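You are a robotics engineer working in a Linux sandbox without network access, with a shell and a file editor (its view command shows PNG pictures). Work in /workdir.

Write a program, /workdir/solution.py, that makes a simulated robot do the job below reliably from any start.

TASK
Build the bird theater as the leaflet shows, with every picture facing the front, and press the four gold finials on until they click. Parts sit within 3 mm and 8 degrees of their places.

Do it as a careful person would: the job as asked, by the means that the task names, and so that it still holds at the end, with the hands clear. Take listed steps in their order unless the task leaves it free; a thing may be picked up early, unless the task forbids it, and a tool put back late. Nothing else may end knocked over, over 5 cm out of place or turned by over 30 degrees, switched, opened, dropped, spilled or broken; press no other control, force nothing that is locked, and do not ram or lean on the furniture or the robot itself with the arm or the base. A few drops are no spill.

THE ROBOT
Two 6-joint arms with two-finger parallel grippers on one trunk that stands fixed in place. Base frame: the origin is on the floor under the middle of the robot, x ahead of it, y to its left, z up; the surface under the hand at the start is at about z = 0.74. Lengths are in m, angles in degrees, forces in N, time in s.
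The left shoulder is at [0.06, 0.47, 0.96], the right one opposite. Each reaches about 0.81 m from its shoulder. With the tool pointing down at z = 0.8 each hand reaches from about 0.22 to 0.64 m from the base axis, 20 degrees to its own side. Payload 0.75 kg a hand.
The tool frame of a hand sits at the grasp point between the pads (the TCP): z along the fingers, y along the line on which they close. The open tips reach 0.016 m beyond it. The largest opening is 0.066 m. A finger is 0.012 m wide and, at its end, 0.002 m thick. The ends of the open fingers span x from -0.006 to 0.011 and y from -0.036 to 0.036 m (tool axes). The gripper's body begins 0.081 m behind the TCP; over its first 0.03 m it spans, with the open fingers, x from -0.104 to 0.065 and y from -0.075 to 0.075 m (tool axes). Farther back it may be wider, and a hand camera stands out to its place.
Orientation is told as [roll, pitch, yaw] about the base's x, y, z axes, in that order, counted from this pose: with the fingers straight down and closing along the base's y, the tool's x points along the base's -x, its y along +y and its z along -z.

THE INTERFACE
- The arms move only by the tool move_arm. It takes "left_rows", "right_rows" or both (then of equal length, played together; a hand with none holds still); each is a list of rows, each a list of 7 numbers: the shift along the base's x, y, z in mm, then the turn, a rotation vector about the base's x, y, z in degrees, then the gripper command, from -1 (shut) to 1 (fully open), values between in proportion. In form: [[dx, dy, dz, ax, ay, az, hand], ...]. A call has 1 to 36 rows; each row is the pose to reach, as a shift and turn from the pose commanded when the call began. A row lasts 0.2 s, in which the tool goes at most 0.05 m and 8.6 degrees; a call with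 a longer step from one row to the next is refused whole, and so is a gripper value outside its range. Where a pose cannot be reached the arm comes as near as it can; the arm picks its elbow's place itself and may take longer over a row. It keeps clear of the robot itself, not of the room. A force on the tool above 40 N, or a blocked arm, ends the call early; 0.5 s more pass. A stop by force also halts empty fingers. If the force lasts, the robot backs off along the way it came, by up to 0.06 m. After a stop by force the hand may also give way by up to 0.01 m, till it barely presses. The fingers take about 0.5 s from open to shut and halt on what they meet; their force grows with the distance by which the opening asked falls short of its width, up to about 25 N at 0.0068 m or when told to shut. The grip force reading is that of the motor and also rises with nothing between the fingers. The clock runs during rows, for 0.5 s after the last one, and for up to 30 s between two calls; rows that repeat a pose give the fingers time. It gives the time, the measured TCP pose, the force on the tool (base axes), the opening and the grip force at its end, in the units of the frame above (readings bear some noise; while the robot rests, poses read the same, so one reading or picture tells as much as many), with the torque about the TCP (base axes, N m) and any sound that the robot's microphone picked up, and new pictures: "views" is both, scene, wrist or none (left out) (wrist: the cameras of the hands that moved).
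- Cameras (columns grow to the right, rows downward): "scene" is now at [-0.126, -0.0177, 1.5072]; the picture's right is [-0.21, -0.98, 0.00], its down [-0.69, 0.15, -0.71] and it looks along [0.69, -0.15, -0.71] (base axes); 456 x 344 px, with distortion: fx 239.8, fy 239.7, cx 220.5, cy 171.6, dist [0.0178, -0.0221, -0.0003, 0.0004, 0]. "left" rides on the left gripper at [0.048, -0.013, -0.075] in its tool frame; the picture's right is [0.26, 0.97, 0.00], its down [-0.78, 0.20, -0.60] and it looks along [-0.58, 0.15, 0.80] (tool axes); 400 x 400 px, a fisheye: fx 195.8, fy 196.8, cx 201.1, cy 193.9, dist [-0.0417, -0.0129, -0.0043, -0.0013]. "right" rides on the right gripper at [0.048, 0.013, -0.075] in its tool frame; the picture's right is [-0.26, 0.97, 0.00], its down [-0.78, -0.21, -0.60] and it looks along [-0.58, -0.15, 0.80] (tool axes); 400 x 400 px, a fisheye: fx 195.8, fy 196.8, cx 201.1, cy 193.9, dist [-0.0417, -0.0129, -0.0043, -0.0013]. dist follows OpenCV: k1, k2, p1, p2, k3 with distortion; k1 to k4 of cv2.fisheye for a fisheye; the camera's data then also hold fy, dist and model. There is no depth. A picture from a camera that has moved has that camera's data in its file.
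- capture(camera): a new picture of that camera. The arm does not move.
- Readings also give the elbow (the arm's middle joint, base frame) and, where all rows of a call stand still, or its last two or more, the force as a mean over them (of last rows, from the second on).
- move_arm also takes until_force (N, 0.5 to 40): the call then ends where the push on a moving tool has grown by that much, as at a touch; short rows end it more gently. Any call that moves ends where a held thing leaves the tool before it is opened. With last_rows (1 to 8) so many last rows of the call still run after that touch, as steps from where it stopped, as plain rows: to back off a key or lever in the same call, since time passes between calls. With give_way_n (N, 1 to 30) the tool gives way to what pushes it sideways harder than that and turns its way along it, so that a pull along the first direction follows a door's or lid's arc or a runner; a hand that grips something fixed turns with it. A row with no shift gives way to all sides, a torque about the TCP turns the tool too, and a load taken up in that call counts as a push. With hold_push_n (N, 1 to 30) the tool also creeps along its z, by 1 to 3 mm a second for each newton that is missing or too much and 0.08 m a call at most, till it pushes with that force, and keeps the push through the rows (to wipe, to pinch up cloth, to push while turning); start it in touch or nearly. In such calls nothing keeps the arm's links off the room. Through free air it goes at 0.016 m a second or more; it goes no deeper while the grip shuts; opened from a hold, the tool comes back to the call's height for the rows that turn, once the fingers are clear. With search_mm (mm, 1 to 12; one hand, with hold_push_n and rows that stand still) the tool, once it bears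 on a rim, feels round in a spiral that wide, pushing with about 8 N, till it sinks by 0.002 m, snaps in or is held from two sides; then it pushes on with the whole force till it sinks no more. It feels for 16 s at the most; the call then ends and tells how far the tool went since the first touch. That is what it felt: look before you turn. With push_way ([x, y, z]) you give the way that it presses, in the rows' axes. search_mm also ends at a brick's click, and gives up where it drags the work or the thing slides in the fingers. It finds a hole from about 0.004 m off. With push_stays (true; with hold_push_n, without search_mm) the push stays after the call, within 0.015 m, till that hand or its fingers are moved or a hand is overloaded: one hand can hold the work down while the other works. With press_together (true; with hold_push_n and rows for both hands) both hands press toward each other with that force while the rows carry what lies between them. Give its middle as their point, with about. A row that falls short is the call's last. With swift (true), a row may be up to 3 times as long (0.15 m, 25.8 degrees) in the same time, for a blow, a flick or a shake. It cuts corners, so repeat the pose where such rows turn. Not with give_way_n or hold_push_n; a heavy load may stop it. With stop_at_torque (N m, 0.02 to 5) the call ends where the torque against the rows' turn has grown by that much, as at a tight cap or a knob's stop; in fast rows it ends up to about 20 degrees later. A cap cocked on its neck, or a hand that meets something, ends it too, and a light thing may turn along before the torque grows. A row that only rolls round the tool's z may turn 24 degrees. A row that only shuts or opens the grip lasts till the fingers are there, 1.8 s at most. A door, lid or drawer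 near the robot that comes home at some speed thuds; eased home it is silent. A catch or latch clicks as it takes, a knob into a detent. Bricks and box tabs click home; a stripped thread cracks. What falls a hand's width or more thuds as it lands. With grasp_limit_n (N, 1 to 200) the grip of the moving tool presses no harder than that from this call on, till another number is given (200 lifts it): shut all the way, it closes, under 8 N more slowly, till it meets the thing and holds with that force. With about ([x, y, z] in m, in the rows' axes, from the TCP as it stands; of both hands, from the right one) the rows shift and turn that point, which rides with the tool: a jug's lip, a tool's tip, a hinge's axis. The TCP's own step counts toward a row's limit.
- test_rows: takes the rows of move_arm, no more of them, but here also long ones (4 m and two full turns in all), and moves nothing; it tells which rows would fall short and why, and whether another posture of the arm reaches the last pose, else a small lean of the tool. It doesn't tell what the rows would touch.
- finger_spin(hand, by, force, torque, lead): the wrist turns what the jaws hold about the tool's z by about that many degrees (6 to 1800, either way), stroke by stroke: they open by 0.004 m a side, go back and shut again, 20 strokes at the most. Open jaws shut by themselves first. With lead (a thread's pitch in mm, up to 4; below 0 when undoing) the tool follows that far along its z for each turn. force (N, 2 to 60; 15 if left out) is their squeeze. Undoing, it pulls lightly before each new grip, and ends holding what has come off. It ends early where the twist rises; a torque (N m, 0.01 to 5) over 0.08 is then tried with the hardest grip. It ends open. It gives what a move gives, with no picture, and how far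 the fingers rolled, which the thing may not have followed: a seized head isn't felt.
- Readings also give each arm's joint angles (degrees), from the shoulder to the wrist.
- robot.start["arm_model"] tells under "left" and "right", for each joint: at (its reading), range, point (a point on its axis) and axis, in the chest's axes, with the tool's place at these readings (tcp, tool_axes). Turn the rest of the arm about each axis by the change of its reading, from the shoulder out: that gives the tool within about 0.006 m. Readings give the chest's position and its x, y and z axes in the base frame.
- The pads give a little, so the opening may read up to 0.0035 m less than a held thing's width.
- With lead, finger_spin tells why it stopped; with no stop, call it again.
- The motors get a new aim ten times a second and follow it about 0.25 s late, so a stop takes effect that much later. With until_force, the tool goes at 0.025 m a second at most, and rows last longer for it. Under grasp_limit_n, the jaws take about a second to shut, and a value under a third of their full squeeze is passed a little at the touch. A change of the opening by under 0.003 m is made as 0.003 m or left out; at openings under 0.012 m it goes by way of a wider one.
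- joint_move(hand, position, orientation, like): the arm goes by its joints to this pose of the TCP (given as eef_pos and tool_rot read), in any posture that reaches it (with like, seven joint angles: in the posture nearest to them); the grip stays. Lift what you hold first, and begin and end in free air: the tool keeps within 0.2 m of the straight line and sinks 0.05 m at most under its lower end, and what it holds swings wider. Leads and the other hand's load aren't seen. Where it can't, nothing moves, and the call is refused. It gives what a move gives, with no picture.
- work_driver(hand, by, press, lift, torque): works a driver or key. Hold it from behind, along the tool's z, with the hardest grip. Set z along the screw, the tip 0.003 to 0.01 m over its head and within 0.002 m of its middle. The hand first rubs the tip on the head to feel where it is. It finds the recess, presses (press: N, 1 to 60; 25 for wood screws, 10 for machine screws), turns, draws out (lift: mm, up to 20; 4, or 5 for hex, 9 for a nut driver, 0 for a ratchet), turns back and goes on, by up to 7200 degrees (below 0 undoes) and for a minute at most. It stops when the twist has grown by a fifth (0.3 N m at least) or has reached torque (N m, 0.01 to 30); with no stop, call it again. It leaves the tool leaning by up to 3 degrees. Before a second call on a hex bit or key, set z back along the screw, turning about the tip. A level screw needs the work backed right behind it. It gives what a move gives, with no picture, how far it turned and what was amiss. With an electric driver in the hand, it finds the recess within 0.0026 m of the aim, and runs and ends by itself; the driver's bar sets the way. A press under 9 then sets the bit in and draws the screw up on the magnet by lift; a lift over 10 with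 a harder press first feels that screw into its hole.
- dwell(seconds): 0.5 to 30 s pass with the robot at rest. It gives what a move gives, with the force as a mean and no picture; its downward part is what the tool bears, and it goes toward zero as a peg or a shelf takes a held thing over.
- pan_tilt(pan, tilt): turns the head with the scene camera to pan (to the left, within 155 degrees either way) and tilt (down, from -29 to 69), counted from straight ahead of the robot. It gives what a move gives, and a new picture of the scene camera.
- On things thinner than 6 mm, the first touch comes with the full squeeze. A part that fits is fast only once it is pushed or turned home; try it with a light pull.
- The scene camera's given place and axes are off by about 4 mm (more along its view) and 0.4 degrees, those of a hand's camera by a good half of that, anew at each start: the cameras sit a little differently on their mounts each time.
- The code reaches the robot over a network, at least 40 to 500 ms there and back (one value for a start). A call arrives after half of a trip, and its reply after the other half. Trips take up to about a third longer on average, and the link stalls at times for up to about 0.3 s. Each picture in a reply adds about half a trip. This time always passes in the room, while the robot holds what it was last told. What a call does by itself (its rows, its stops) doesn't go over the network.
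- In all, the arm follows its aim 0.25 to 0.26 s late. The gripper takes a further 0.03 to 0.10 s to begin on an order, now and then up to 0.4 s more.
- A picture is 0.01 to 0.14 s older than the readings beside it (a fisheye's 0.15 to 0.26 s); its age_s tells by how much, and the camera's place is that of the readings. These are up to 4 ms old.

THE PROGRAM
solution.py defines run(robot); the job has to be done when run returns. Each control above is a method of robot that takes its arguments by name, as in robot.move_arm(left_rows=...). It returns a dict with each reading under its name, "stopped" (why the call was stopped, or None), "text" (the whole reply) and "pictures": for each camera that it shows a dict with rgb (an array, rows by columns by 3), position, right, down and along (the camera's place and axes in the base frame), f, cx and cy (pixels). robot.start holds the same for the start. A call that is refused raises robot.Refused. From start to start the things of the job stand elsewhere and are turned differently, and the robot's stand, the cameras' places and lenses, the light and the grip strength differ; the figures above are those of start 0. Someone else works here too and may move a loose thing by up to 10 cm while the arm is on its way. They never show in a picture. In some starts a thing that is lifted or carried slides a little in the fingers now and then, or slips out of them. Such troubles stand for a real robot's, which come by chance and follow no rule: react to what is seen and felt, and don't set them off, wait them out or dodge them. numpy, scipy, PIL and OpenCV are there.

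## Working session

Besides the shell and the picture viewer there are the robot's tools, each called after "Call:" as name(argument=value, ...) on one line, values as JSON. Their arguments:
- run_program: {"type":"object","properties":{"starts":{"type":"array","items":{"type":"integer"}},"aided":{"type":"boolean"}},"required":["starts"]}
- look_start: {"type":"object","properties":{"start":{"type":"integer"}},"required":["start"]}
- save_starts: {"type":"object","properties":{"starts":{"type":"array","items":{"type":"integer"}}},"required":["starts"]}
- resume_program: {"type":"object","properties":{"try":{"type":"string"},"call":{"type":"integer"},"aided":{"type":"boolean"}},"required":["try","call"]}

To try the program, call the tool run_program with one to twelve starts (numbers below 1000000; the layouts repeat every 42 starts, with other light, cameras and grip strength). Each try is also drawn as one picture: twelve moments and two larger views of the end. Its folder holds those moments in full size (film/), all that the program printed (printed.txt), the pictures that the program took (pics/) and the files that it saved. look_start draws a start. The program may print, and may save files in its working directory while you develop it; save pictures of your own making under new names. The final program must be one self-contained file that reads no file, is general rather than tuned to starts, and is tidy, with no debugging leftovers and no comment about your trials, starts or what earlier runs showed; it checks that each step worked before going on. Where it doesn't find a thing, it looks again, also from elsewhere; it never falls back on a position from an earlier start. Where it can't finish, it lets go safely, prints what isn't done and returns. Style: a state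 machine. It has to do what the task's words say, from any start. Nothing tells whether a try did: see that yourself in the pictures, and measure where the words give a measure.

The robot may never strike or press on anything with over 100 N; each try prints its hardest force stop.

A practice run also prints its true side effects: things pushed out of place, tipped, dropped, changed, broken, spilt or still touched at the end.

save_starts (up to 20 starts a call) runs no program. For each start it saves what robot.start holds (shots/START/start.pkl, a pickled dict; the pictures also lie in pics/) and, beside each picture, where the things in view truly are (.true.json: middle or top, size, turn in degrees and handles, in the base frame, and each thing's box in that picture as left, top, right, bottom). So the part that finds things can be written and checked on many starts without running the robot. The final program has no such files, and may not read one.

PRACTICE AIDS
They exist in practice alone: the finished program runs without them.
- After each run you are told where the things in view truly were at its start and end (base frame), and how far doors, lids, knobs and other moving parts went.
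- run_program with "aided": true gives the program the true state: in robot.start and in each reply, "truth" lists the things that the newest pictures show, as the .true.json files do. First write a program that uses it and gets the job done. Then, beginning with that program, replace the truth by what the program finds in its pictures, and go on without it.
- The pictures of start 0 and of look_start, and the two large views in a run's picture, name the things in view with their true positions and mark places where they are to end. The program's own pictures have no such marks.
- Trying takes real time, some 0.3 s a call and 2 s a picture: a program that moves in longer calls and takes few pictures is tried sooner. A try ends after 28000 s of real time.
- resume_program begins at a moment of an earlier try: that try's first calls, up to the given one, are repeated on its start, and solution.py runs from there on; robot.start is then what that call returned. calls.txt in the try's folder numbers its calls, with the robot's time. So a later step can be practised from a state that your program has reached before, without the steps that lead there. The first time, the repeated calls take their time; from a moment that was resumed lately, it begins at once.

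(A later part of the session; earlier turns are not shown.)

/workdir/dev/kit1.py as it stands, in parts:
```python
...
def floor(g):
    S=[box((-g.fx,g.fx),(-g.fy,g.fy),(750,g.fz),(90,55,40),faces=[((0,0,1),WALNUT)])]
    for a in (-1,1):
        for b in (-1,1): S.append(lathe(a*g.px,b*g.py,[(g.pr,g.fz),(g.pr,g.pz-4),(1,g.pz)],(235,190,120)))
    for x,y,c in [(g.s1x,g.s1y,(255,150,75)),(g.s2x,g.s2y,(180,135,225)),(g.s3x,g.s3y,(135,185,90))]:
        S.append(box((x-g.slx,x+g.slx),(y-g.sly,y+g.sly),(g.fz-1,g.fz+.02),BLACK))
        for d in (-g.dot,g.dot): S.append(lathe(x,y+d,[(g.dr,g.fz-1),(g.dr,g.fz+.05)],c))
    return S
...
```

View /workdir/w/a.png

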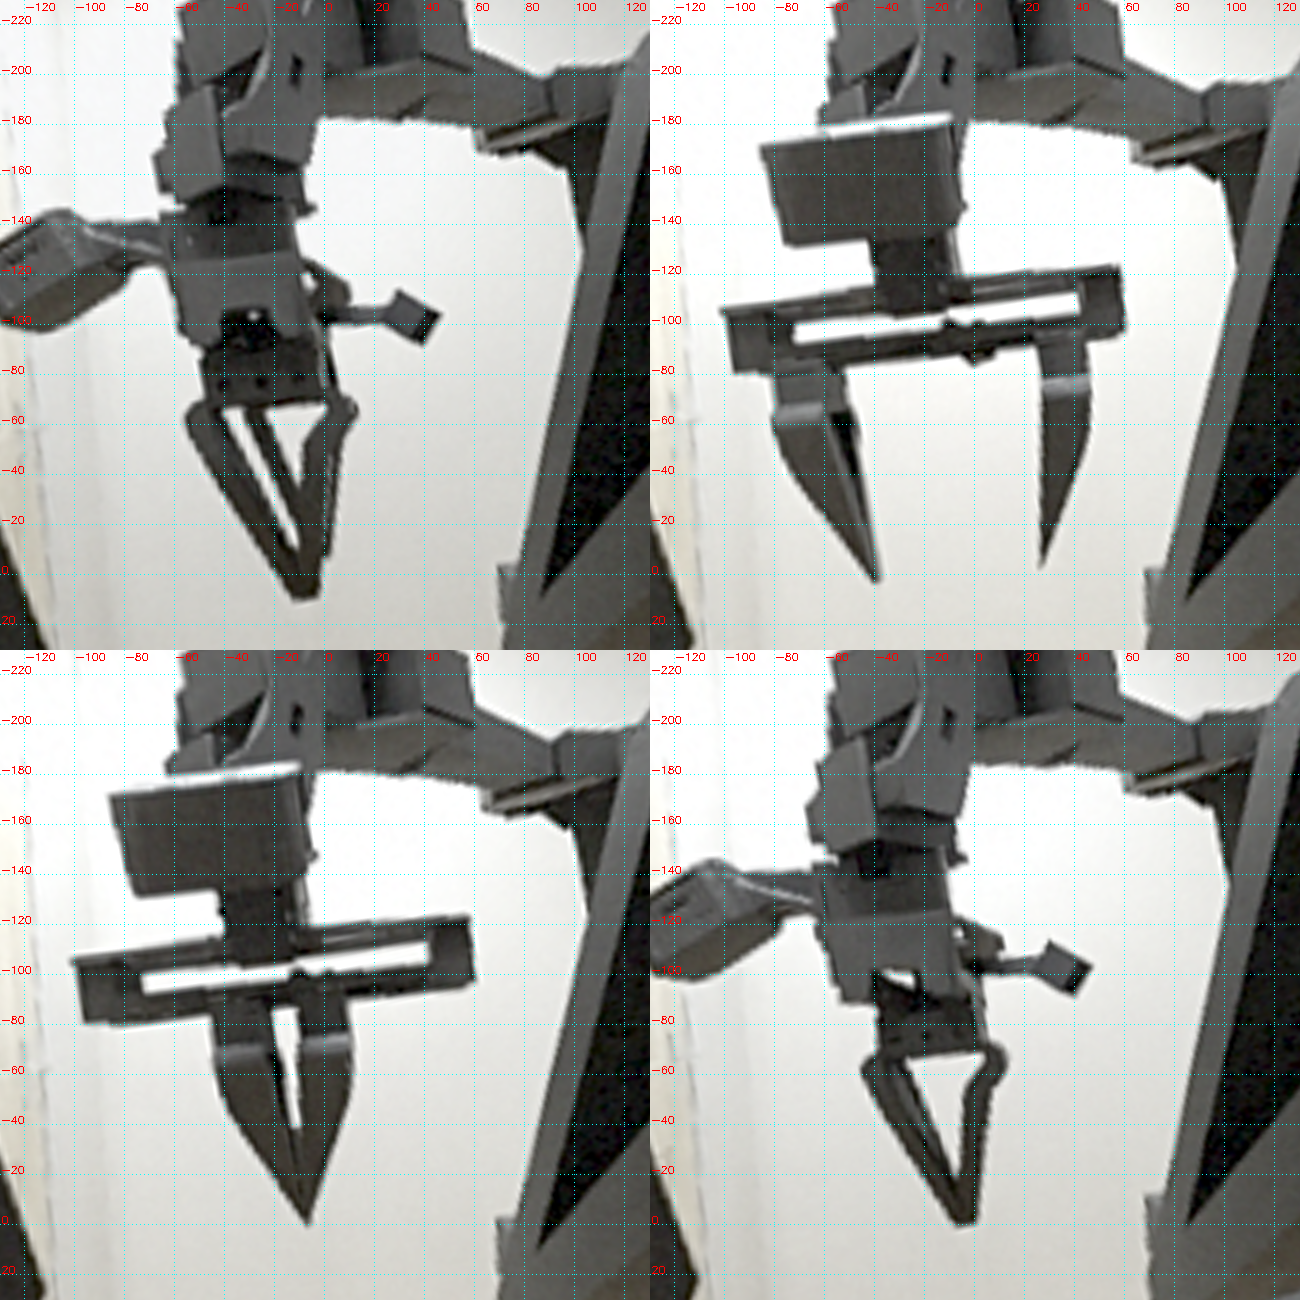

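```bash
mkdir -p /workdir/dev/src && cd /workdir/dev/src && cat > 10_geometry.py <<'E'
"""Builds the bird theater.

Every picture is compared with a drawing of the kit. One Kalman filter turns the offsets between
drawn and seen edges into the poses of the parts and into the errors of the arms and cameras. A
state machine works through the leaflet on top of that. Lengths are in mm.
"""
import itertools

import cv2
import numpy as np
from scipy.spatial import ConvexHull
from scipy.spatial.transform import Rotation

# ---------------------------------------------------------------------------------------------
# Poses: 4 x 4 matrices. A twist is a shift followed by a rotation vector.
# ---------------------------------------------------------------------------------------------
X, Y, Z = np.eye(3)
DEG = np.pi / 180


def pose(rotation=np.eye(3), place=(0, 0, 0)):
    T = np.eye(4)
    T[:3, :3], T[:3, 3] = rotation, place
    return T


def shift(x=0.0, y=0.0, z=0.0):
    return pose(place=(x, y, z))


def turn(axis, degrees):
    return pose(cv2.Rodrigues(np.asarray(axis, float) * degrees * DEG)[0])


def inv(T):
    return pose(T[:3, :3].T, -T[:3, :3].T @ T[:3, 3])


def apply(T, points):
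    return np.asarray(points) @ T[:3, :3].T + T[:3, 3]


def exp(twist):
    return pose(cv2.Rodrigues(np.array(twist[3:], float))[0], twist[:3])


def log(T):
    return np.r_[T[:3, 3], Rotation.from_matrix(T[:3, :3]).as_rotvec()]


def adjoint(T):
    A = np.zeros((6, 6))
    A[:3, :3] = A[3:, 3:] = T[:3, :3]
    A[:3, 3:] = np.cross(T[:3, 3], T[:3, :3].T).T
    return A


def difference(start, end):
    """The shift and the turn, both in the outer frame's axes, that lead from one pose to another."""
    return np.r_[end[:3, 3] - start[:3, 3], log(end @ inv(start))[3:]]


def displaced(T, change):
    return pose(exp(change)[:3, :3] @ T[:3, :3], T[:3, 3] + change[:3])


def heading(T):
    return np.arctan2(T[1, 0], T[0, 0]) / DEG


def spread(mm, degrees):
    """Standard deviations of a pose; each argument is one number or one for each axis."""
    return np.r_[np.ones(3) * mm, np.ones(3) * degrees * DEG]


norm = np.linalg.norm

# ---------------------------------------------------------------------------------------------
# Arm kinematics, counted from the shoulder
# ---------------------------------------------------------------------------------------------
SHOULDER = {'left': shift(60, 470, 960), 'right': shift(60, -470, 960)}
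JOINT_SIGNS = {'left': np.array([-1, 1, 1, -1, 1, -1]), 'right': np.ones(6)}
JOINT_RANGE = np.array([[-170, -100, 5, -170, -100, -170], [170, 68, 172, 170, 122, 170]]) * DEG
UPPER_ARM, FOREARM, WRIST_TO_TCP = np.array([59.5, 0, 300]), 300, 199.7
LINKS = [(Z, shift()), (Y, shift()), (Y, shift(*UPPER_ARM) @ turn(Y, -90)),
         (X, shift(FOREARM)), (Y, shift()), (X, shift())]
FLANGE = shift(WRIST_TO_TCP) @ turn(Y, 90)
MASSES = {1: (0.8, UPPER_ARM / 2), 2: (0.75, X * FOREARM / 2), 5: (0.9, X * 80)}


def forward(q):
    """The tool's pose, the twist of each joint and the weight's torque on it (N m)."""
    T, twists, load = np.eye(4), np.zeros((6, 6)), np.zeros(6)
    for j, (axis, link) in enumerate(LINKS):
        T = T @ link @ turn(axis, q[j] / DEG)
        w = T[:3, :3] @ axis
        twists[:, j] = np.r_[np.cross(T[:3, 3], w), w]
        if j in MASSES:
            mass, middle = MASSES[j]
            rise = twists[2] + np.cross(twists[3:].T, apply(T, middle))[:, 2]
            load -= mass * 9.81e-3 * rise
    return T @ FLANGE, twists, load


def inverse(T, near):
    """The joint angles nearest to the given ones that reach a pose, or None."""
    flange = T @ inv(FLANGE)
    x, y, z = flange[:3, 3]
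    upper, crank = norm(UPPER_ARM), np.arctan2(UPPER_ARM[0], UPPER_ARM[2])
    cosine = (x * x + y * y + z * z - upper ** 2 - FOREARM ** 2) / (2 * upper * FOREARM)
    if abs(cosine) > 1:
        return None
    bend = np.arccos(cosine)
    q1, q3 = np.arctan2(y, x), bend + crank
    q2 = np.arctan2(np.hypot(x, y), z) - np.arctan2(FOREARM * np.sin(bend), upper + FOREARM * cosine) - crank
    M = inv(turn(Z, q1 / DEG) @ turn(Y, (q2 + q3) / DEG - 90)) @ flange
    options = [np.array([q1, q2, q3, np.arctan2(s * M[1, 0], -s * M[2, 0]), s * np.arccos(np.clip(M[0, 0], -1, 1)),
                         np.arctan2(s * M[0, 1], s * M[0, 2])]) for s in (1, -1)]
    return min(options, key=lambda q: np.abs(q - near).sum())


def tool_jacobian(T, twists):
    """How the joints shift the TCP and turn the tool, in the shoulder's axes."""
    return adjoint(shift(*-T[:3, 3])) @ twists


E
cat > 20_drawing.py <<'E'
# ---------------------------------------------------------------------------------------------
# Drawing what a camera should see
# ---------------------------------------------------------------------------------------------
class Lens:
    """Projection of one camera, with its pixels' rays sorted into square tiles."""
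    TILE = 8

    def __init__(self, picture):
        self.focal = np.array([picture['f'], picture['fy']])
        self.middle = np.array([picture['cx'], picture['cy']])
        self.dist = np.array(picture['dist'], float)
        self.fisheye = picture['model'] == 'fisheye'
        self.height, self.width = picture['rgb'].shape[:2]
        self.tiles = {fine: self.tiled_rays(fine) for fine in (1, 2)}

    def bulge(self, angle):
        return np.polyval(np.r_[self.dist[::-1], 1], angle * angle)

    def project(self, points):
        if self.fisheye:
            radius = np.maximum(norm(points[..., :2], axis=-1, keepdims=True), 1e-9)
            angle = np.minimum(np.arctan2(radius, points[..., 2:]), 1.4)
            return self.middle + self.focal * points[..., :2] * angle * self.bulge(angle) / radius
        k1, k2, p1, p2, k3 = self.dist
        flat = np.clip(points[..., :2] / np.maximum(points[..., 2:], 1e-3), -1.3, 1.3)
        u = (flat * flat).sum(-1, keepdims=True)
        scale = 1 + u * (k1 + u * (k2 + u * k3)) + 2 * (flat @ [p2, p1])[..., None]
        return self.middle + self.focal * (flat * scale + u * [p2, p1])

    def rays(self, pixels):
        seen = (np.asarray(pixels, float) - self.middle) / self.focal
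        if self.fisheye:
            radius = np.maximum(norm(seen, axis=-1, keepdims=True), 1e-9)
            angle = bent = np.minimum(radius, 1.1)
            for _ in range(8):
                angle = bent / self.bulge(angle)
            return np.concatenate([seen / radius * np.sin(angle), np.cos(angle)], -1)
        rays = np.concatenate([seen, np.ones_like(seen[..., :1])], -1)
        for _ in range(6):
            rays[..., :2] += seen - (self.project(rays) - self.middle) / self.focal
        return rays / norm(rays, axis=-1, keepdims=True)

    def slope(self, points, normals):
        """How far each point's pixel goes along its normal for each part of a twist."""
        pixels = self.project(points)
        moved = np.stack([((self.project(points + 0.01 * axis) - pixels) * normals).sum(1) for axis in (X, Y, Z)], 1)
        return np.hstack([moved, np.cross(points, moved)]) / 0.01

    def tiled_rays(self, fine):
        n, rows, columns = self.TILE * fine, self.height // self.TILE, self.width // self.TILE
        pixels = (np.stack(np.meshgrid(np.arange(columns * n), np.arange(rows * n)), -1) + 0.5) / fine - 0.5
        rays = self.rays(pixels).reshape(rows, n, columns, n, 3).transpose(4, 0, 2, 1, 3).reshape(3, -1, n * n)
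        middles = rays.mean(2)
        return rays.astype(np.float32), (middles / norm(middles, axis=0)).astype(np.float32)

    def untile(self, values, fine):
        n = self.TILE * fine
        return values.reshape(self.height // self.TILE, -1, n, n).transpose(0, 2, 1, 3).reshape(self.height * fine, -1)


class Solid:
    """A coloured convex solid. faces: (normal, colour) pairs; keep: tells which points are not cut away."""

    def __init__(self, corners, colour, faces=(), keep=None):
        hull = ConvexHull(np.asarray(corners, float))
        planes = hull.equations[np.unique(hull.equations.round(4) + 0.0, axis=0, return_index=True)[1]]
        self.corners, self.triangles = hull.points, hull.points[hull.simplices]
        self.normals, self.offsets, self.keep = planes[:, :3], -planes[:, 3], keep
        self.middle = self.corners.mean(0)
        self.radius = norm(self.corners - self.middle, axis=1).max()
        self.colours = np.tile(np.array(colour, float), (len(planes), 1))
        for normal, shade in faces:
            self.colours[self.normals @ normal > 0.9] = shade

    def distance(self, points):
        return (points @ self.normals.T - self.offsets).max(-1)

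    def surface(self, pitch):
        """Points about a pitch apart on the solid's faces."""
        points = []
        for triangle in self.triangles:
            n = int(norm(triangle - np.roll(triangle, 1, 0), axis=1).max() / pitch) + 1
            points.append(np.array([(i, j, n - i - j) for i in range(n + 1) for j in range(n + 1 - i)]) @ triangle / n)
        points = np.vstack(points)
        return points[np.unique(np.floor(points / pitch), axis=0, return_index=True)[1]]


def box(xs, ys, zs, colour, top=None, **more):
    more.setdefault('faces', [] if top is None else [(Z, top)])
    return Solid(list(itertools.product(xs, ys, zs)), colour, **more)


def lathe(x, y, profile, colour, sides=12, **more):
    """A solid turned about an upright axis; profile: (radius, height) pairs."""
    grow = 2 / (1 + np.cos(np.pi / sides))
    return Solid([(x + grow * r * np.cos(a), y + grow * r * np.sin(a), z)
                  for r, z in profile for a in np.arange(sides) * 2 * np.pi / sides], colour, **more)


def cast(rays, normals, room):
    """For rays from the origin at the solid normals . x <= room: nearness, the same per front face, and hits."""
    nearness = (normals / room[:, None]).astype(np.float32) @ rays
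    fronts = nearness[room < 0]
    entry = fronts.min(0)
    return entry, fronts, entry > nearness[room >= 0].max(0, initial=0)


def draw(lens, camera, things, fine=1):
    """Colour, inverse distance and index of the thing at each pixel. things: (solids, pose) pairs."""
    rays, middles = lens.tiles[fine]
    nearest, face = np.zeros(rays.shape[1:], np.float32), np.zeros(rays.shape[1:], np.int32)
    colours, owners = [np.array([TABLE])], [-1]
    tile_angle, per_tile = 0.92 * lens.TILE / lens.focal[0], rays.shape[2]
    for index, (solids, T) in enumerate(things):
        to_camera, eye = camera[:3, :3].T @ T[:3, :3], apply(inv(T), camera[:3, 3])
        for solid in solids:
            room, normals = solid.offsets - solid.normals @ eye + 1e-6, solid.normals @ to_camera.T
            wider = room + tile_angle * (norm(solid.middle - eye) + solid.radius)
            if room.min() >= 0:
                continue
            tiles = np.flatnonzero(cast(middles, normals, wider)[2]) if wider.min() < 0 else np.arange(len(nearest))
            if not len(tiles):
                continue
            some = rays[:, tiles].reshape(3, -1)
            entry, fronts, hit = cast(some, normals, room)
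            hit = np.flatnonzero(hit & (entry > nearest[tiles].ravel()))
            if solid.keep:
                hit = hit[solid.keep((some[:, hit] / entry[hit]).T @ to_camera + eye)]
            at = tiles[hit // per_tile], hit % per_tile
            nearest[at], face[at] = entry[hit], len(owners) + fronts[:, hit].argmin(0)
            upward = solid.normals[room < 0] @ T[2, :3]
            colours.append(solid.colours[room < 0] * (0.72 + 0.28 * upward[:, None]))
            owners += [index] * len(upward)
    face = lens.untile(face, fine)
    rgb = cv2.resize(np.vstack(colours).astype(np.float32)[face], (lens.width, lens.height), interpolation=cv2.INTER_AREA)
    return rgb, lens.untile(nearest, fine)[::fine, ::fine], np.array(owners)[face[::fine, ::fine]]


# ---------------------------------------------------------------------------------------------
# Matching a drawing's edges with a picture
# ---------------------------------------------------------------------------------------------
OPPONENT = np.array([[1 / 3, 1 / 3, 1 / 3], [0.9, -0.9, 0], [0.45, 0.45, -0.9]], np.float32)


def sample(image, pixels, mode=cv2.INTER_LINEAR):
    flat = pixels.reshape(len(pixels), -1, 2).astype(np.float32)
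    values = cv2.remap(image.astype(np.float32), flat[..., 0], flat[..., 1], mode, borderMode=cv2.BORDER_REPLICATE)
    return values.reshape(pixels.shape[:-1] + image.shape[2:])


def along(pixels, normals, steps):
    return pixels[:, None] + np.asarray(steps)[:, None] * normals[:, None]


def summit(before, here, after):
    """Where the parabola through three values has its top, counted from the middle one."""
    return np.clip(0.5 * (before - after) / np.minimum(before - 2 * here + after, -1e-6), -0.5, 0.5)


def free_of_robot(rgb):
    """The pixels that show neither the black robot nor the dark rim of a fisheye picture."""
    soft = cv2.GaussianBlur(rgb, (0, 0), 1.2)
    dark = ((soft.max(2) < 52) & (np.ptp(soft, axis=2) < 12)).astype(np.uint8)
    _, labels, stats, _ = cv2.connectedComponentsWithStats(cv2.morphologyEx(dark, cv2.MORPH_OPEN, np.ones((5, 5))))
    large = (labels > 0) & (stats[labels, cv2.CC_STAT_AREA] > 1200)
    return cv2.dilate(large.astype(np.uint8), np.ones((3, 3))) == 0


def balanced(rgb, drawn, usable):
    """The picture with the drawing's brightness and colour cast."""
    if usable.sum() < 200:
        return rgb
    return (rgb / np.median((rgb[usable][::7] + 1) / (drawn[usable][::7] + 1), axis=0)).astype(np.float32)


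def find_edges(image, usable):
    """Pixels and normals of evenly spaced points on the straight edges of a drawing."""
    gx, gy = cv2.Sobel(image, -1, 1, 0) / 8, cv2.Sobel(image, -1, 0, 1) / 8
    xx, yy, xy = [cv2.GaussianBlur(t.sum(2), (0, 0), 0.8) for t in (gx * gx, gy * gy, gx * gy)]
    strength = np.sqrt((gx * gx + gy * gy).sum(2))
    v, u = np.nonzero((strength > 3.5) & (np.hypot(xx - yy, 2 * xy) > 0.75 * (xx + yy)) & usable)
    angle = 0.5 * np.arctan2(2 * xy[v, u], (xx - yy)[v, u])
    pixels, normals = np.stack([u, v], 1).astype(float), np.stack([np.cos(angle), np.sin(angle)], 1)
    if not 0 < len(pixels) < 32000:
        return pixels[:0], normals[:0]
    before, here, after = sample(strength, along(pixels, normals, (-1, 0, 1))).T
    ridge = np.flatnonzero((here >= before) & (here > after))
    ridge = ridge[np.unique(v[ridge] // 3 * 1000 + u[ridge] // 3, return_index=True)[1]]
    return (pixels + normals * summit(before, here, after)[:, None])[ridge], normals[ridge]


class Edges:
    """Edge points of a drawing, each with the shifts along its normal at which the picture looks alike."""

    def __init__(self, lens, rgb, usable, drawing, reach, blur):
        drawn, nearness, owners = drawing
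        usable = cv2.erode(usable.astype(np.uint8), np.ones((5, 5))) > 0
        wanted = cv2.GaussianBlur(drawn @ OPPONENT.T, (0, 0), np.hypot(blur, 1))
        seen = cv2.GaussianBlur(balanced(rgb, drawn, usable & (owners >= 0)) @ OPPONENT.T, (0, 0), blur)
        self.pixels, self.normals = pixels, normals = find_edges(wanted, usable)
        if not len(pixels):
            return
        sides, each = along(pixels, normals, (-1.2, 1.2)), np.arange(len(pixels))
        near = sample(nearness, sides, cv2.INTER_NEAREST)
        self.owners = sample(owners, sides, cv2.INTER_NEAREST)[each, near.argmax(1)].astype(int)
        self.points = lens.rays(pixels) / np.maximum(near.max(1), 3e-4)[:, None]

        def profile(image, length):
            line = along(pixels, normals, np.arange(-length - 0.5, length + 1))
            aside = normals[:, None, ::-1] * [1.2, -1.2]
            return np.diff(sum(sample(image, line + k * aside) for k in (-1, 0, 1)), axis=1) / 3

        half = max(3, round(2.2 * np.hypot(blur, 1)))
        window = np.sqrt(np.hanning(2 * half + 5)[2:-2])
        a = profile(wanted, half) * window[:, None]
        b = np.lib.stride_tricks.sliding_window_view(profile(seen, half + reach), 2 * half + 1, axis=1) * window
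        ab, aa, bb = np.einsum('ntc,ndct->nd', a, b), (a * a).sum((1, 2))[:, None], (b * b).sum((2, 3)) + 6
        alike = np.clip(ab / np.sqrt(aa * bb), 0, 1) ** 4 * 2 * np.sqrt(aa * bb) / (aa + bb)
        response, steps = ab / bb ** 0.25, np.arange(1 - reach, reach)
        before, here, after = response[:, :-2], response[:, 1:-1], response[:, 2:]
        peaks = (here >= before) & (here > after) & (sample(usable, along(pixels, normals, steps)) > 0.9)
        self.shifts, self.alike = steps + summit(before, here, after), alike[:, 1:-1] * peaks
        self.contrast = np.minimum(np.sqrt(aa[:, 0]) / 25, 1)

    def choose(self, expected, width):
        """For each point the likeliest shift near the expected one, and the trust in it."""
        weights = self.alike * np.exp(-0.5 * ((self.shifts - expected[:, None]) / width[:, None]) ** 2)
        best = np.arange(len(weights)), weights.argmax(1)
        return self.shifts[best], weights[best] / (weights.sum(1) + 0.15)


E
cat > 30_kit.py <<'E'
# ---------------------------------------------------------------------------------------------
# The kit. The board's frame lies on its top under the middle of the floor; a part's frame lies
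# in the middle of its underside, turned as in the finished theater.
# ---------------------------------------------------------------------------------------------
TABLE, BOARD_TOP = (165, 170, 168), 750
CORNERS = [(1, 1), (-1, 1), (1, -1), (-1, -1)]
FLOOR_TOP, POST_TOP, WALL_TOP, ROOF_TOP, STAND_SEAT, SLOT_SEAT = 14, 115, 100, 104, 4, 2
POST_X, POST_Y = 55, 67
FINIAL_RADIUS, FINIAL_LENGTH = 8.25, 22
RACK = (-110, -195)
RACK_SLOTS = [(-110, -134), (-110, -194), (-110, -254)]
STANDS = [(95, 165), (35, 300), (-10, 165), (-90, 300), (-115, 165)]
SLOTS = {'robin': (10.5, -12), 'flower': (-10.5, 26), 'fern': (-31.5, -30)}
GROOVES = {'sky card': 42, 'green card': 21, 'yellow card': 0, 'brown card': -21, 'red card': -42}
WALLS = {'right wall': shift(0, -POST_Y, FLOOR_TOP), 'left wall': shift(0, POST_Y, FLOOR_TOP) @ turn(Z, 180)}
FINIALS = ['finial 1', 'finial 2', 'finial 3', 'finial 4']
CARD_BACK = (200, 188, 165)


def both(half, middle=0.0):
    return middle - half, middle + half


def board_solids():
    solids = [box(both(150), both(370), (-10, 0), (140, 110, 70), (190, 165, 128)),
              box(both(13, RACK[0]), both(85, RACK[1]), (0, 14), (170, 135, 75), (250, 215, 155))]
    for x, y in STANDS:
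        solids += [box(both(9, x), both(30, y), (0, 20), (150, 120, 65), (235, 205, 155)),
                   box(both(11.7, x), both(30, y), (0, STAND_SEAT), (150, 120, 65), (200, 175, 130))]
    for a, b in CORNERS:
        solids += [box((a * x, a * 76.5), (b * y, b * 90.5), (0, 6), (90, 55, 40), (140, 105, 88))
                   for x, y in ((68.5, 58.5), (44.5, 82.5))]
    return solids


def floor_solids():
    solids = [box(both(68), both(82), (0, FLOOR_TOP), (90, 55, 40), (165, 118, 92))]
    solids += [lathe(a * POST_X, b * POST_Y, [(3, FLOOR_TOP), (3, POST_TOP - 4), (1, POST_TOP)], (235, 190, 120))
               for a, b in CORNERS]
    for (x, y), colour in zip(SLOTS.values(), [(255, 150, 75), (180, 135, 225), (135, 185, 90)]):
        solids.append(box(both(2, x), both(8.6, y), (FLOOR_TOP - 1, FLOOR_TOP + 0.02), (30, 18, 12)))
        solids += [lathe(x, dot, [(3.65, FLOOR_TOP - 1), (3.65, FLOOR_TOP + 0.05)], colour) for dot in both(13.5, y)]
    return solids


def wall_solids():
    pine = dict(colour=(205, 165, 100), faces=[(Z, (255, 222, 165))])
    solids = [box(both(63), (-7, 4), (0, 86), **pine)]
    for left in np.arange(-63, 63, 21):
        solids.append(Solid([(x, y, z) for z, gap in ((0, 1.5), (79, 1.5), (86, 3.6)) for y in (4, 9)
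                             for x in (left + gap * (left > -63), left + 21 - gap * (left < 42))], **pine))
    solids += [box(both(1.5, x), (4, 8), (0, 79), (50, 32, 12)) for x in GROOVES.values()]
    return solids + [lathe(x, 0, [(3.55, 85), (3.55, 86.02)], (60, 42, 18)) for x in both(POST_X)]


def card_solids(colour, window=None):
    def frame(points):
        return (np.abs((points[:, 1:] - (0, 43)) / window) ** 2.6).sum(1) > 1

    rim = np.minimum(np.array(colour) * 1.3 + 20, 255)
    return [box(both(1), both(62), (0, 85), colour, faces=[(X, CARD_BACK), (Z, rim)], keep=window and frame)]


def oval(y, z, half_width, half_height):
    return [(y + half_width * np.cos(a), z + half_height * np.sin(a)) for a in np.arange(16) * np.pi / 8]


def cutout_solids(stem_colour, stem_top, *figure):
    foot = [(stem_colour, itertools.product(both(8), (0, 12))), (stem_colour, itertools.product(both(5), (12, stem_top)))]
    return [Solid([(x, y, z) for y, z in outline for x in both(1.5)], colour, [(X, CARD_BACK)])
            for colour, outline in foot + list(figure)]


def roof_solids():
    return [box(both(66), both(80), (0, 4), (30, 60, 65), (60, 125, 135)),
            box(both(44), both(54), (1, 4.02), (250, 245, 215)),
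            box(both(8.5), both(22), (4, 22), (110, 70, 45), (150, 105, 80))
            ] + [lathe(a * POST_X, b * POST_Y, [(3.8, 1), (3.8, 4.02)], (100, 85, 65)) for a, b in CORNERS]


def finial_solids():
    dome = [(FINIAL_RADIUS * np.cos(a), 14 + 8 * np.sin(a)) for a in np.array([0, 25, 50, 78]) * DEG]
    return [lathe(0, 0, [(FINIAL_RADIUS, 0)] + dome, (240, 190, 75), sides=14),
            lathe(0, 0, [(3.5, -0.02), (3.5, 1)], (70, 45, 10), sides=8)]


SOLIDS = {
    'board': board_solids(), 'floor': floor_solids(), 'roof': roof_solids(),
    'sky card': card_solids((165, 200, 245)), 'green card': card_solids((70, 125, 60), (34, 23)),
    'yellow card': card_solids((185, 150, 35), (40, 26)), 'brown card': card_solids((115, 65, 35), (46.5, 27.5)),
    'red card': card_solids((125, 25, 32), (49.5, 31)),
    'robin': cutout_solids((85, 50, 25), 37, ((110, 60, 30), [(14, 34), (15, 36), (7, 50), (-2, 55), (-12, 48), (-8, 39)]),
                           ((130, 65, 30), oval(-8, 56, 6.3, 6.3))),
    'flower': cutout_solids((40, 60, 25), 28, ((85, 50, 130), oval(0, 39, 13.7, 13.7))),
    'fern': cutout_solids((40, 60, 25), 20, ((55, 85, 35), oval(0, 33, 10, 16))),
    **dict.fromkeys(WALLS, wall_solids()), **dict.fromkeys(FINIALS, finial_solids())}

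# The hand, in its tool frame. A finger's y counts from its pad.
BLACK = (20, 20, 20)
FINGERTIP = np.array([3.5, 0, 16.5])
FINGER_OUTLINE = np.array([[14.34, 13.3, -10], [8.92, 0.58, 17.95], [-0.87, 0.11, 16.73], [-15.66, 4.14, -25]])
FINGER_SECTIONS = [((-1, 9), (0, 1.5), 16.7), ((-10.5, 14.4), (2.5, 13.4), -10), ((-18, 19), (4, 21), -30),
                   ((-28, 29), (4, 27), -50), ((-24, 24), (4, 27), -81)]
FINGER = {s: [Solid([(x, s * y, z) for xs, ys, z in pair for x in xs for y in ys], BLACK)
              for pair in zip(FINGER_SECTIONS, FINGER_SECTIONS[1:])] for s in (1, -1)}
PALM = [box(both(28), both(76), (-110, -81), BLACK), box((-104, -28), both(32), (-140, -84), BLACK),
        box(both(34), both(34), (-230, -110), BLACK)]
CAMERA_HOUSING = box((43, 65), both(24), (-95, -71), BLACK)
FINGER_POINTS = np.vstack([solid.surface(4) for solid in FINGER[1]])
PALM_POINTS = np.vstack([solid.surface(6) for solid in PALM + [CAMERA_HOUSING]])


E
cat > 40_belief.py <<'E'
# ---------------------------------------------------------------------------------------------
# What the robot believes about itself and the things
# ---------------------------------------------------------------------------------------------
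class Unknown:
    """A vector or a pose that the filter estimates."""

    def __init__(self, belief, value, sigma):
        size = len(belief.cov)
        self.belief, self.span = belief, slice(size, size + 6)
        belief.cov = np.pad(belief.cov, (0, 6))
        belief.unknowns.append(self)
        self.reset(value, sigma)

    def reset(self, value, sigma):
        self.value = np.array(value, float)
        self.belief.cov[self.span] = self.belief.cov[:, self.span] = 0
        self.loosen(sigma)

    def loosen(self, sigma):
        self.belief.cov[self.span, self.span] += np.diag(np.square(sigma))

    def fade(self, keep, sigma):
        """Forgets a part of what is known about a vector that wanders about zero."""
        self.value *= keep
        self.belief.cov[self.span] *= keep
        self.belief.cov[:, self.span] *= keep
        self.loosen(sigma * np.sqrt(1 - keep ** 2))

    def nudge(self, step):
        self.value = self.value + step[self.span] if self.value.ndim == 1 else self.value @ exp(step[self.span])


class Body:
    """A rigid thing whose pose is estimated relative to what carries it (None: the room)."""

    def __init__(self, belief, name, carrier, local, sigma):
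        self.belief, self.name, self.carrier = belief, name, carrier
        self.local = Unknown(belief, local, sigma)

    def place(self, carrier, local, sigma):
        self.carrier = carrier
        self.local.reset(local, sigma)

    def locate(self):
        """The pose, and its twist for each entry of the filter's state."""
        T, slopes = self.carrier.locate() if self.carrier else (np.eye(4), np.zeros((6, len(self.belief.cov))))
        T = T @ self.local.value
        slopes[:, self.local.span] += adjoint(T)
        return T, slopes

    @property
    def pose(self):
        return (self.carrier.pose if self.carrier else np.eye(4)) @ self.local.value


class Belief:
    """A Kalman filter that is fed with the edges in pictures."""
    STAGES = [(24, 2.0, 1), (14, 1.5, 1), (7, 1.0, 1), (4, 0.6, 2)]     # reach, blur, fineness of the drawing
    MODEL_ERROR = np.diag(spread(0.1, 0.08) ** 2)

    def __init__(self):
        self.cov, self.unknowns = np.zeros((0, 0)), []

    def nudge(self, step):
        for unknown in self.unknowns:
            unknown.nudge(step)

    def measure(self, slopes, misses, sigma):
        """An ordinary Kalman update."""
        crossed = self.cov @ slopes.T
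        gain = crossed @ np.linalg.inv(slopes @ crossed + np.diag(np.square(sigma)))
        self.cov = self.cov - gain @ crossed.T
        self.cov = (self.cov + self.cov.T) / 2
        self.nudge(gain @ misses)

    def edges(self, lens, rgb, usable, camera, bodies, hands, stage):
        """The bodies' edge points, the slopes of their pixels by each body's twist, and those by the state."""
        reach, blur, fine = stage
        eye, eye_slopes = camera.locate()
        located = [body.locate() for body in bodies]
        things = [(SOLIDS[body.name], T) for body, (T, _) in zip(bodies, located)]
        drawing = draw(lens, eye, things + hands, fine)
        edges = Edges(lens, rgb, usable & (drawing[2] < len(bodies)), drawing, reach, blur)
        if not len(edges.pixels):
            return None
        edges.contrast *= (edges.owners >= 0) & (edges.owners < len(bodies))
        edges.owners = np.clip(edges.owners, 0, len(bodies) - 1)
        to_camera = np.array([adjoint(inv(eye) @ T) for T, _ in located])
        by_twist = np.einsum('ni,nij->nj', lens.slope(edges.points, edges.normals), to_camera[edges.owners])
        return edges, by_twist, np.array([adjoint(inv(T)) @ (slopes - eye_slopes) for T, slopes in located])

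    def observe(self, lens, rgb, camera, bodies, hands):
        """Fits the state to a picture. Gives for each body how much of its edges showed and the share that fitted."""
        usable, known, moved = free_of_robot(rgb), np.linalg.inv(self.cov), np.zeros(len(self.cov))
        index, report, information = 2, {body.name: (0, 0) for body in bodies}, known
        first = True
        while index < len(self.STAGES):
            found = self.edges(lens, rgb, usable, camera, bodies, hands, self.STAGES[index])
            if found is None:
                break
            edges, by_twist, by_state = found
            member = (edges.owners == np.arange(len(bodies))[:, None]) * edges.contrast
            twist_cov = (by_state @ self.cov @ by_state.transpose(0, 2, 1))[edges.owners]
            doubt = np.sqrt(np.einsum('ni,nij,nj->n', by_twist, twist_cov, by_twist))
            if first:
                first = False
                worst = (member @ doubt / (member.sum(1) + 5)).max()
                if worst > 2.5:
                    index = 0 if worst > 6 else 1
                    continue
            reach, step = self.STAGES[index][0], np.zeros(len(moved))
            for width in np.geomspace(0.6 * reach, max(0.6, reach / 8), 7):
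                expected = (by_twist * (by_state @ step)[edges.owners]).sum(1)
                shifts, trust = edges.choose(expected, np.minimum(width, 3 * doubt + 1))
                share = member @ trust / (member.sum(1) + 1e-6)
                weights = member * trust * np.clip(share[:, None] / 0.15 - 1, 0.02, 1) / (2 * width) ** 2
                stiffness = np.einsum('bn,ni,nj->bij', weights, by_twist, by_twist, optimize=True)
                soften = np.linalg.inv(np.eye(6) + stiffness @ self.MODEL_ERROR)
                stacked = by_state.reshape(-1, len(moved))
                information = known + stacked.T @ (soften @ stiffness @ by_state).reshape(stacked.shape)
                pull = stacked.T @ (soften @ (weights * shifts @ by_twist)[..., None]).ravel()
                step = np.linalg.solve(information, pull - known @ moved)
            self.nudge(step)
            moved += step
            report = {body.name: pair for body, pair in zip(bodies, zip(member.sum(1), share))}
            index += 1
        self.cov = np.linalg.inv(information)
        self.cov = (self.cov + self.cov.T) / 2
        return report


E
```

```text
(no output)
```

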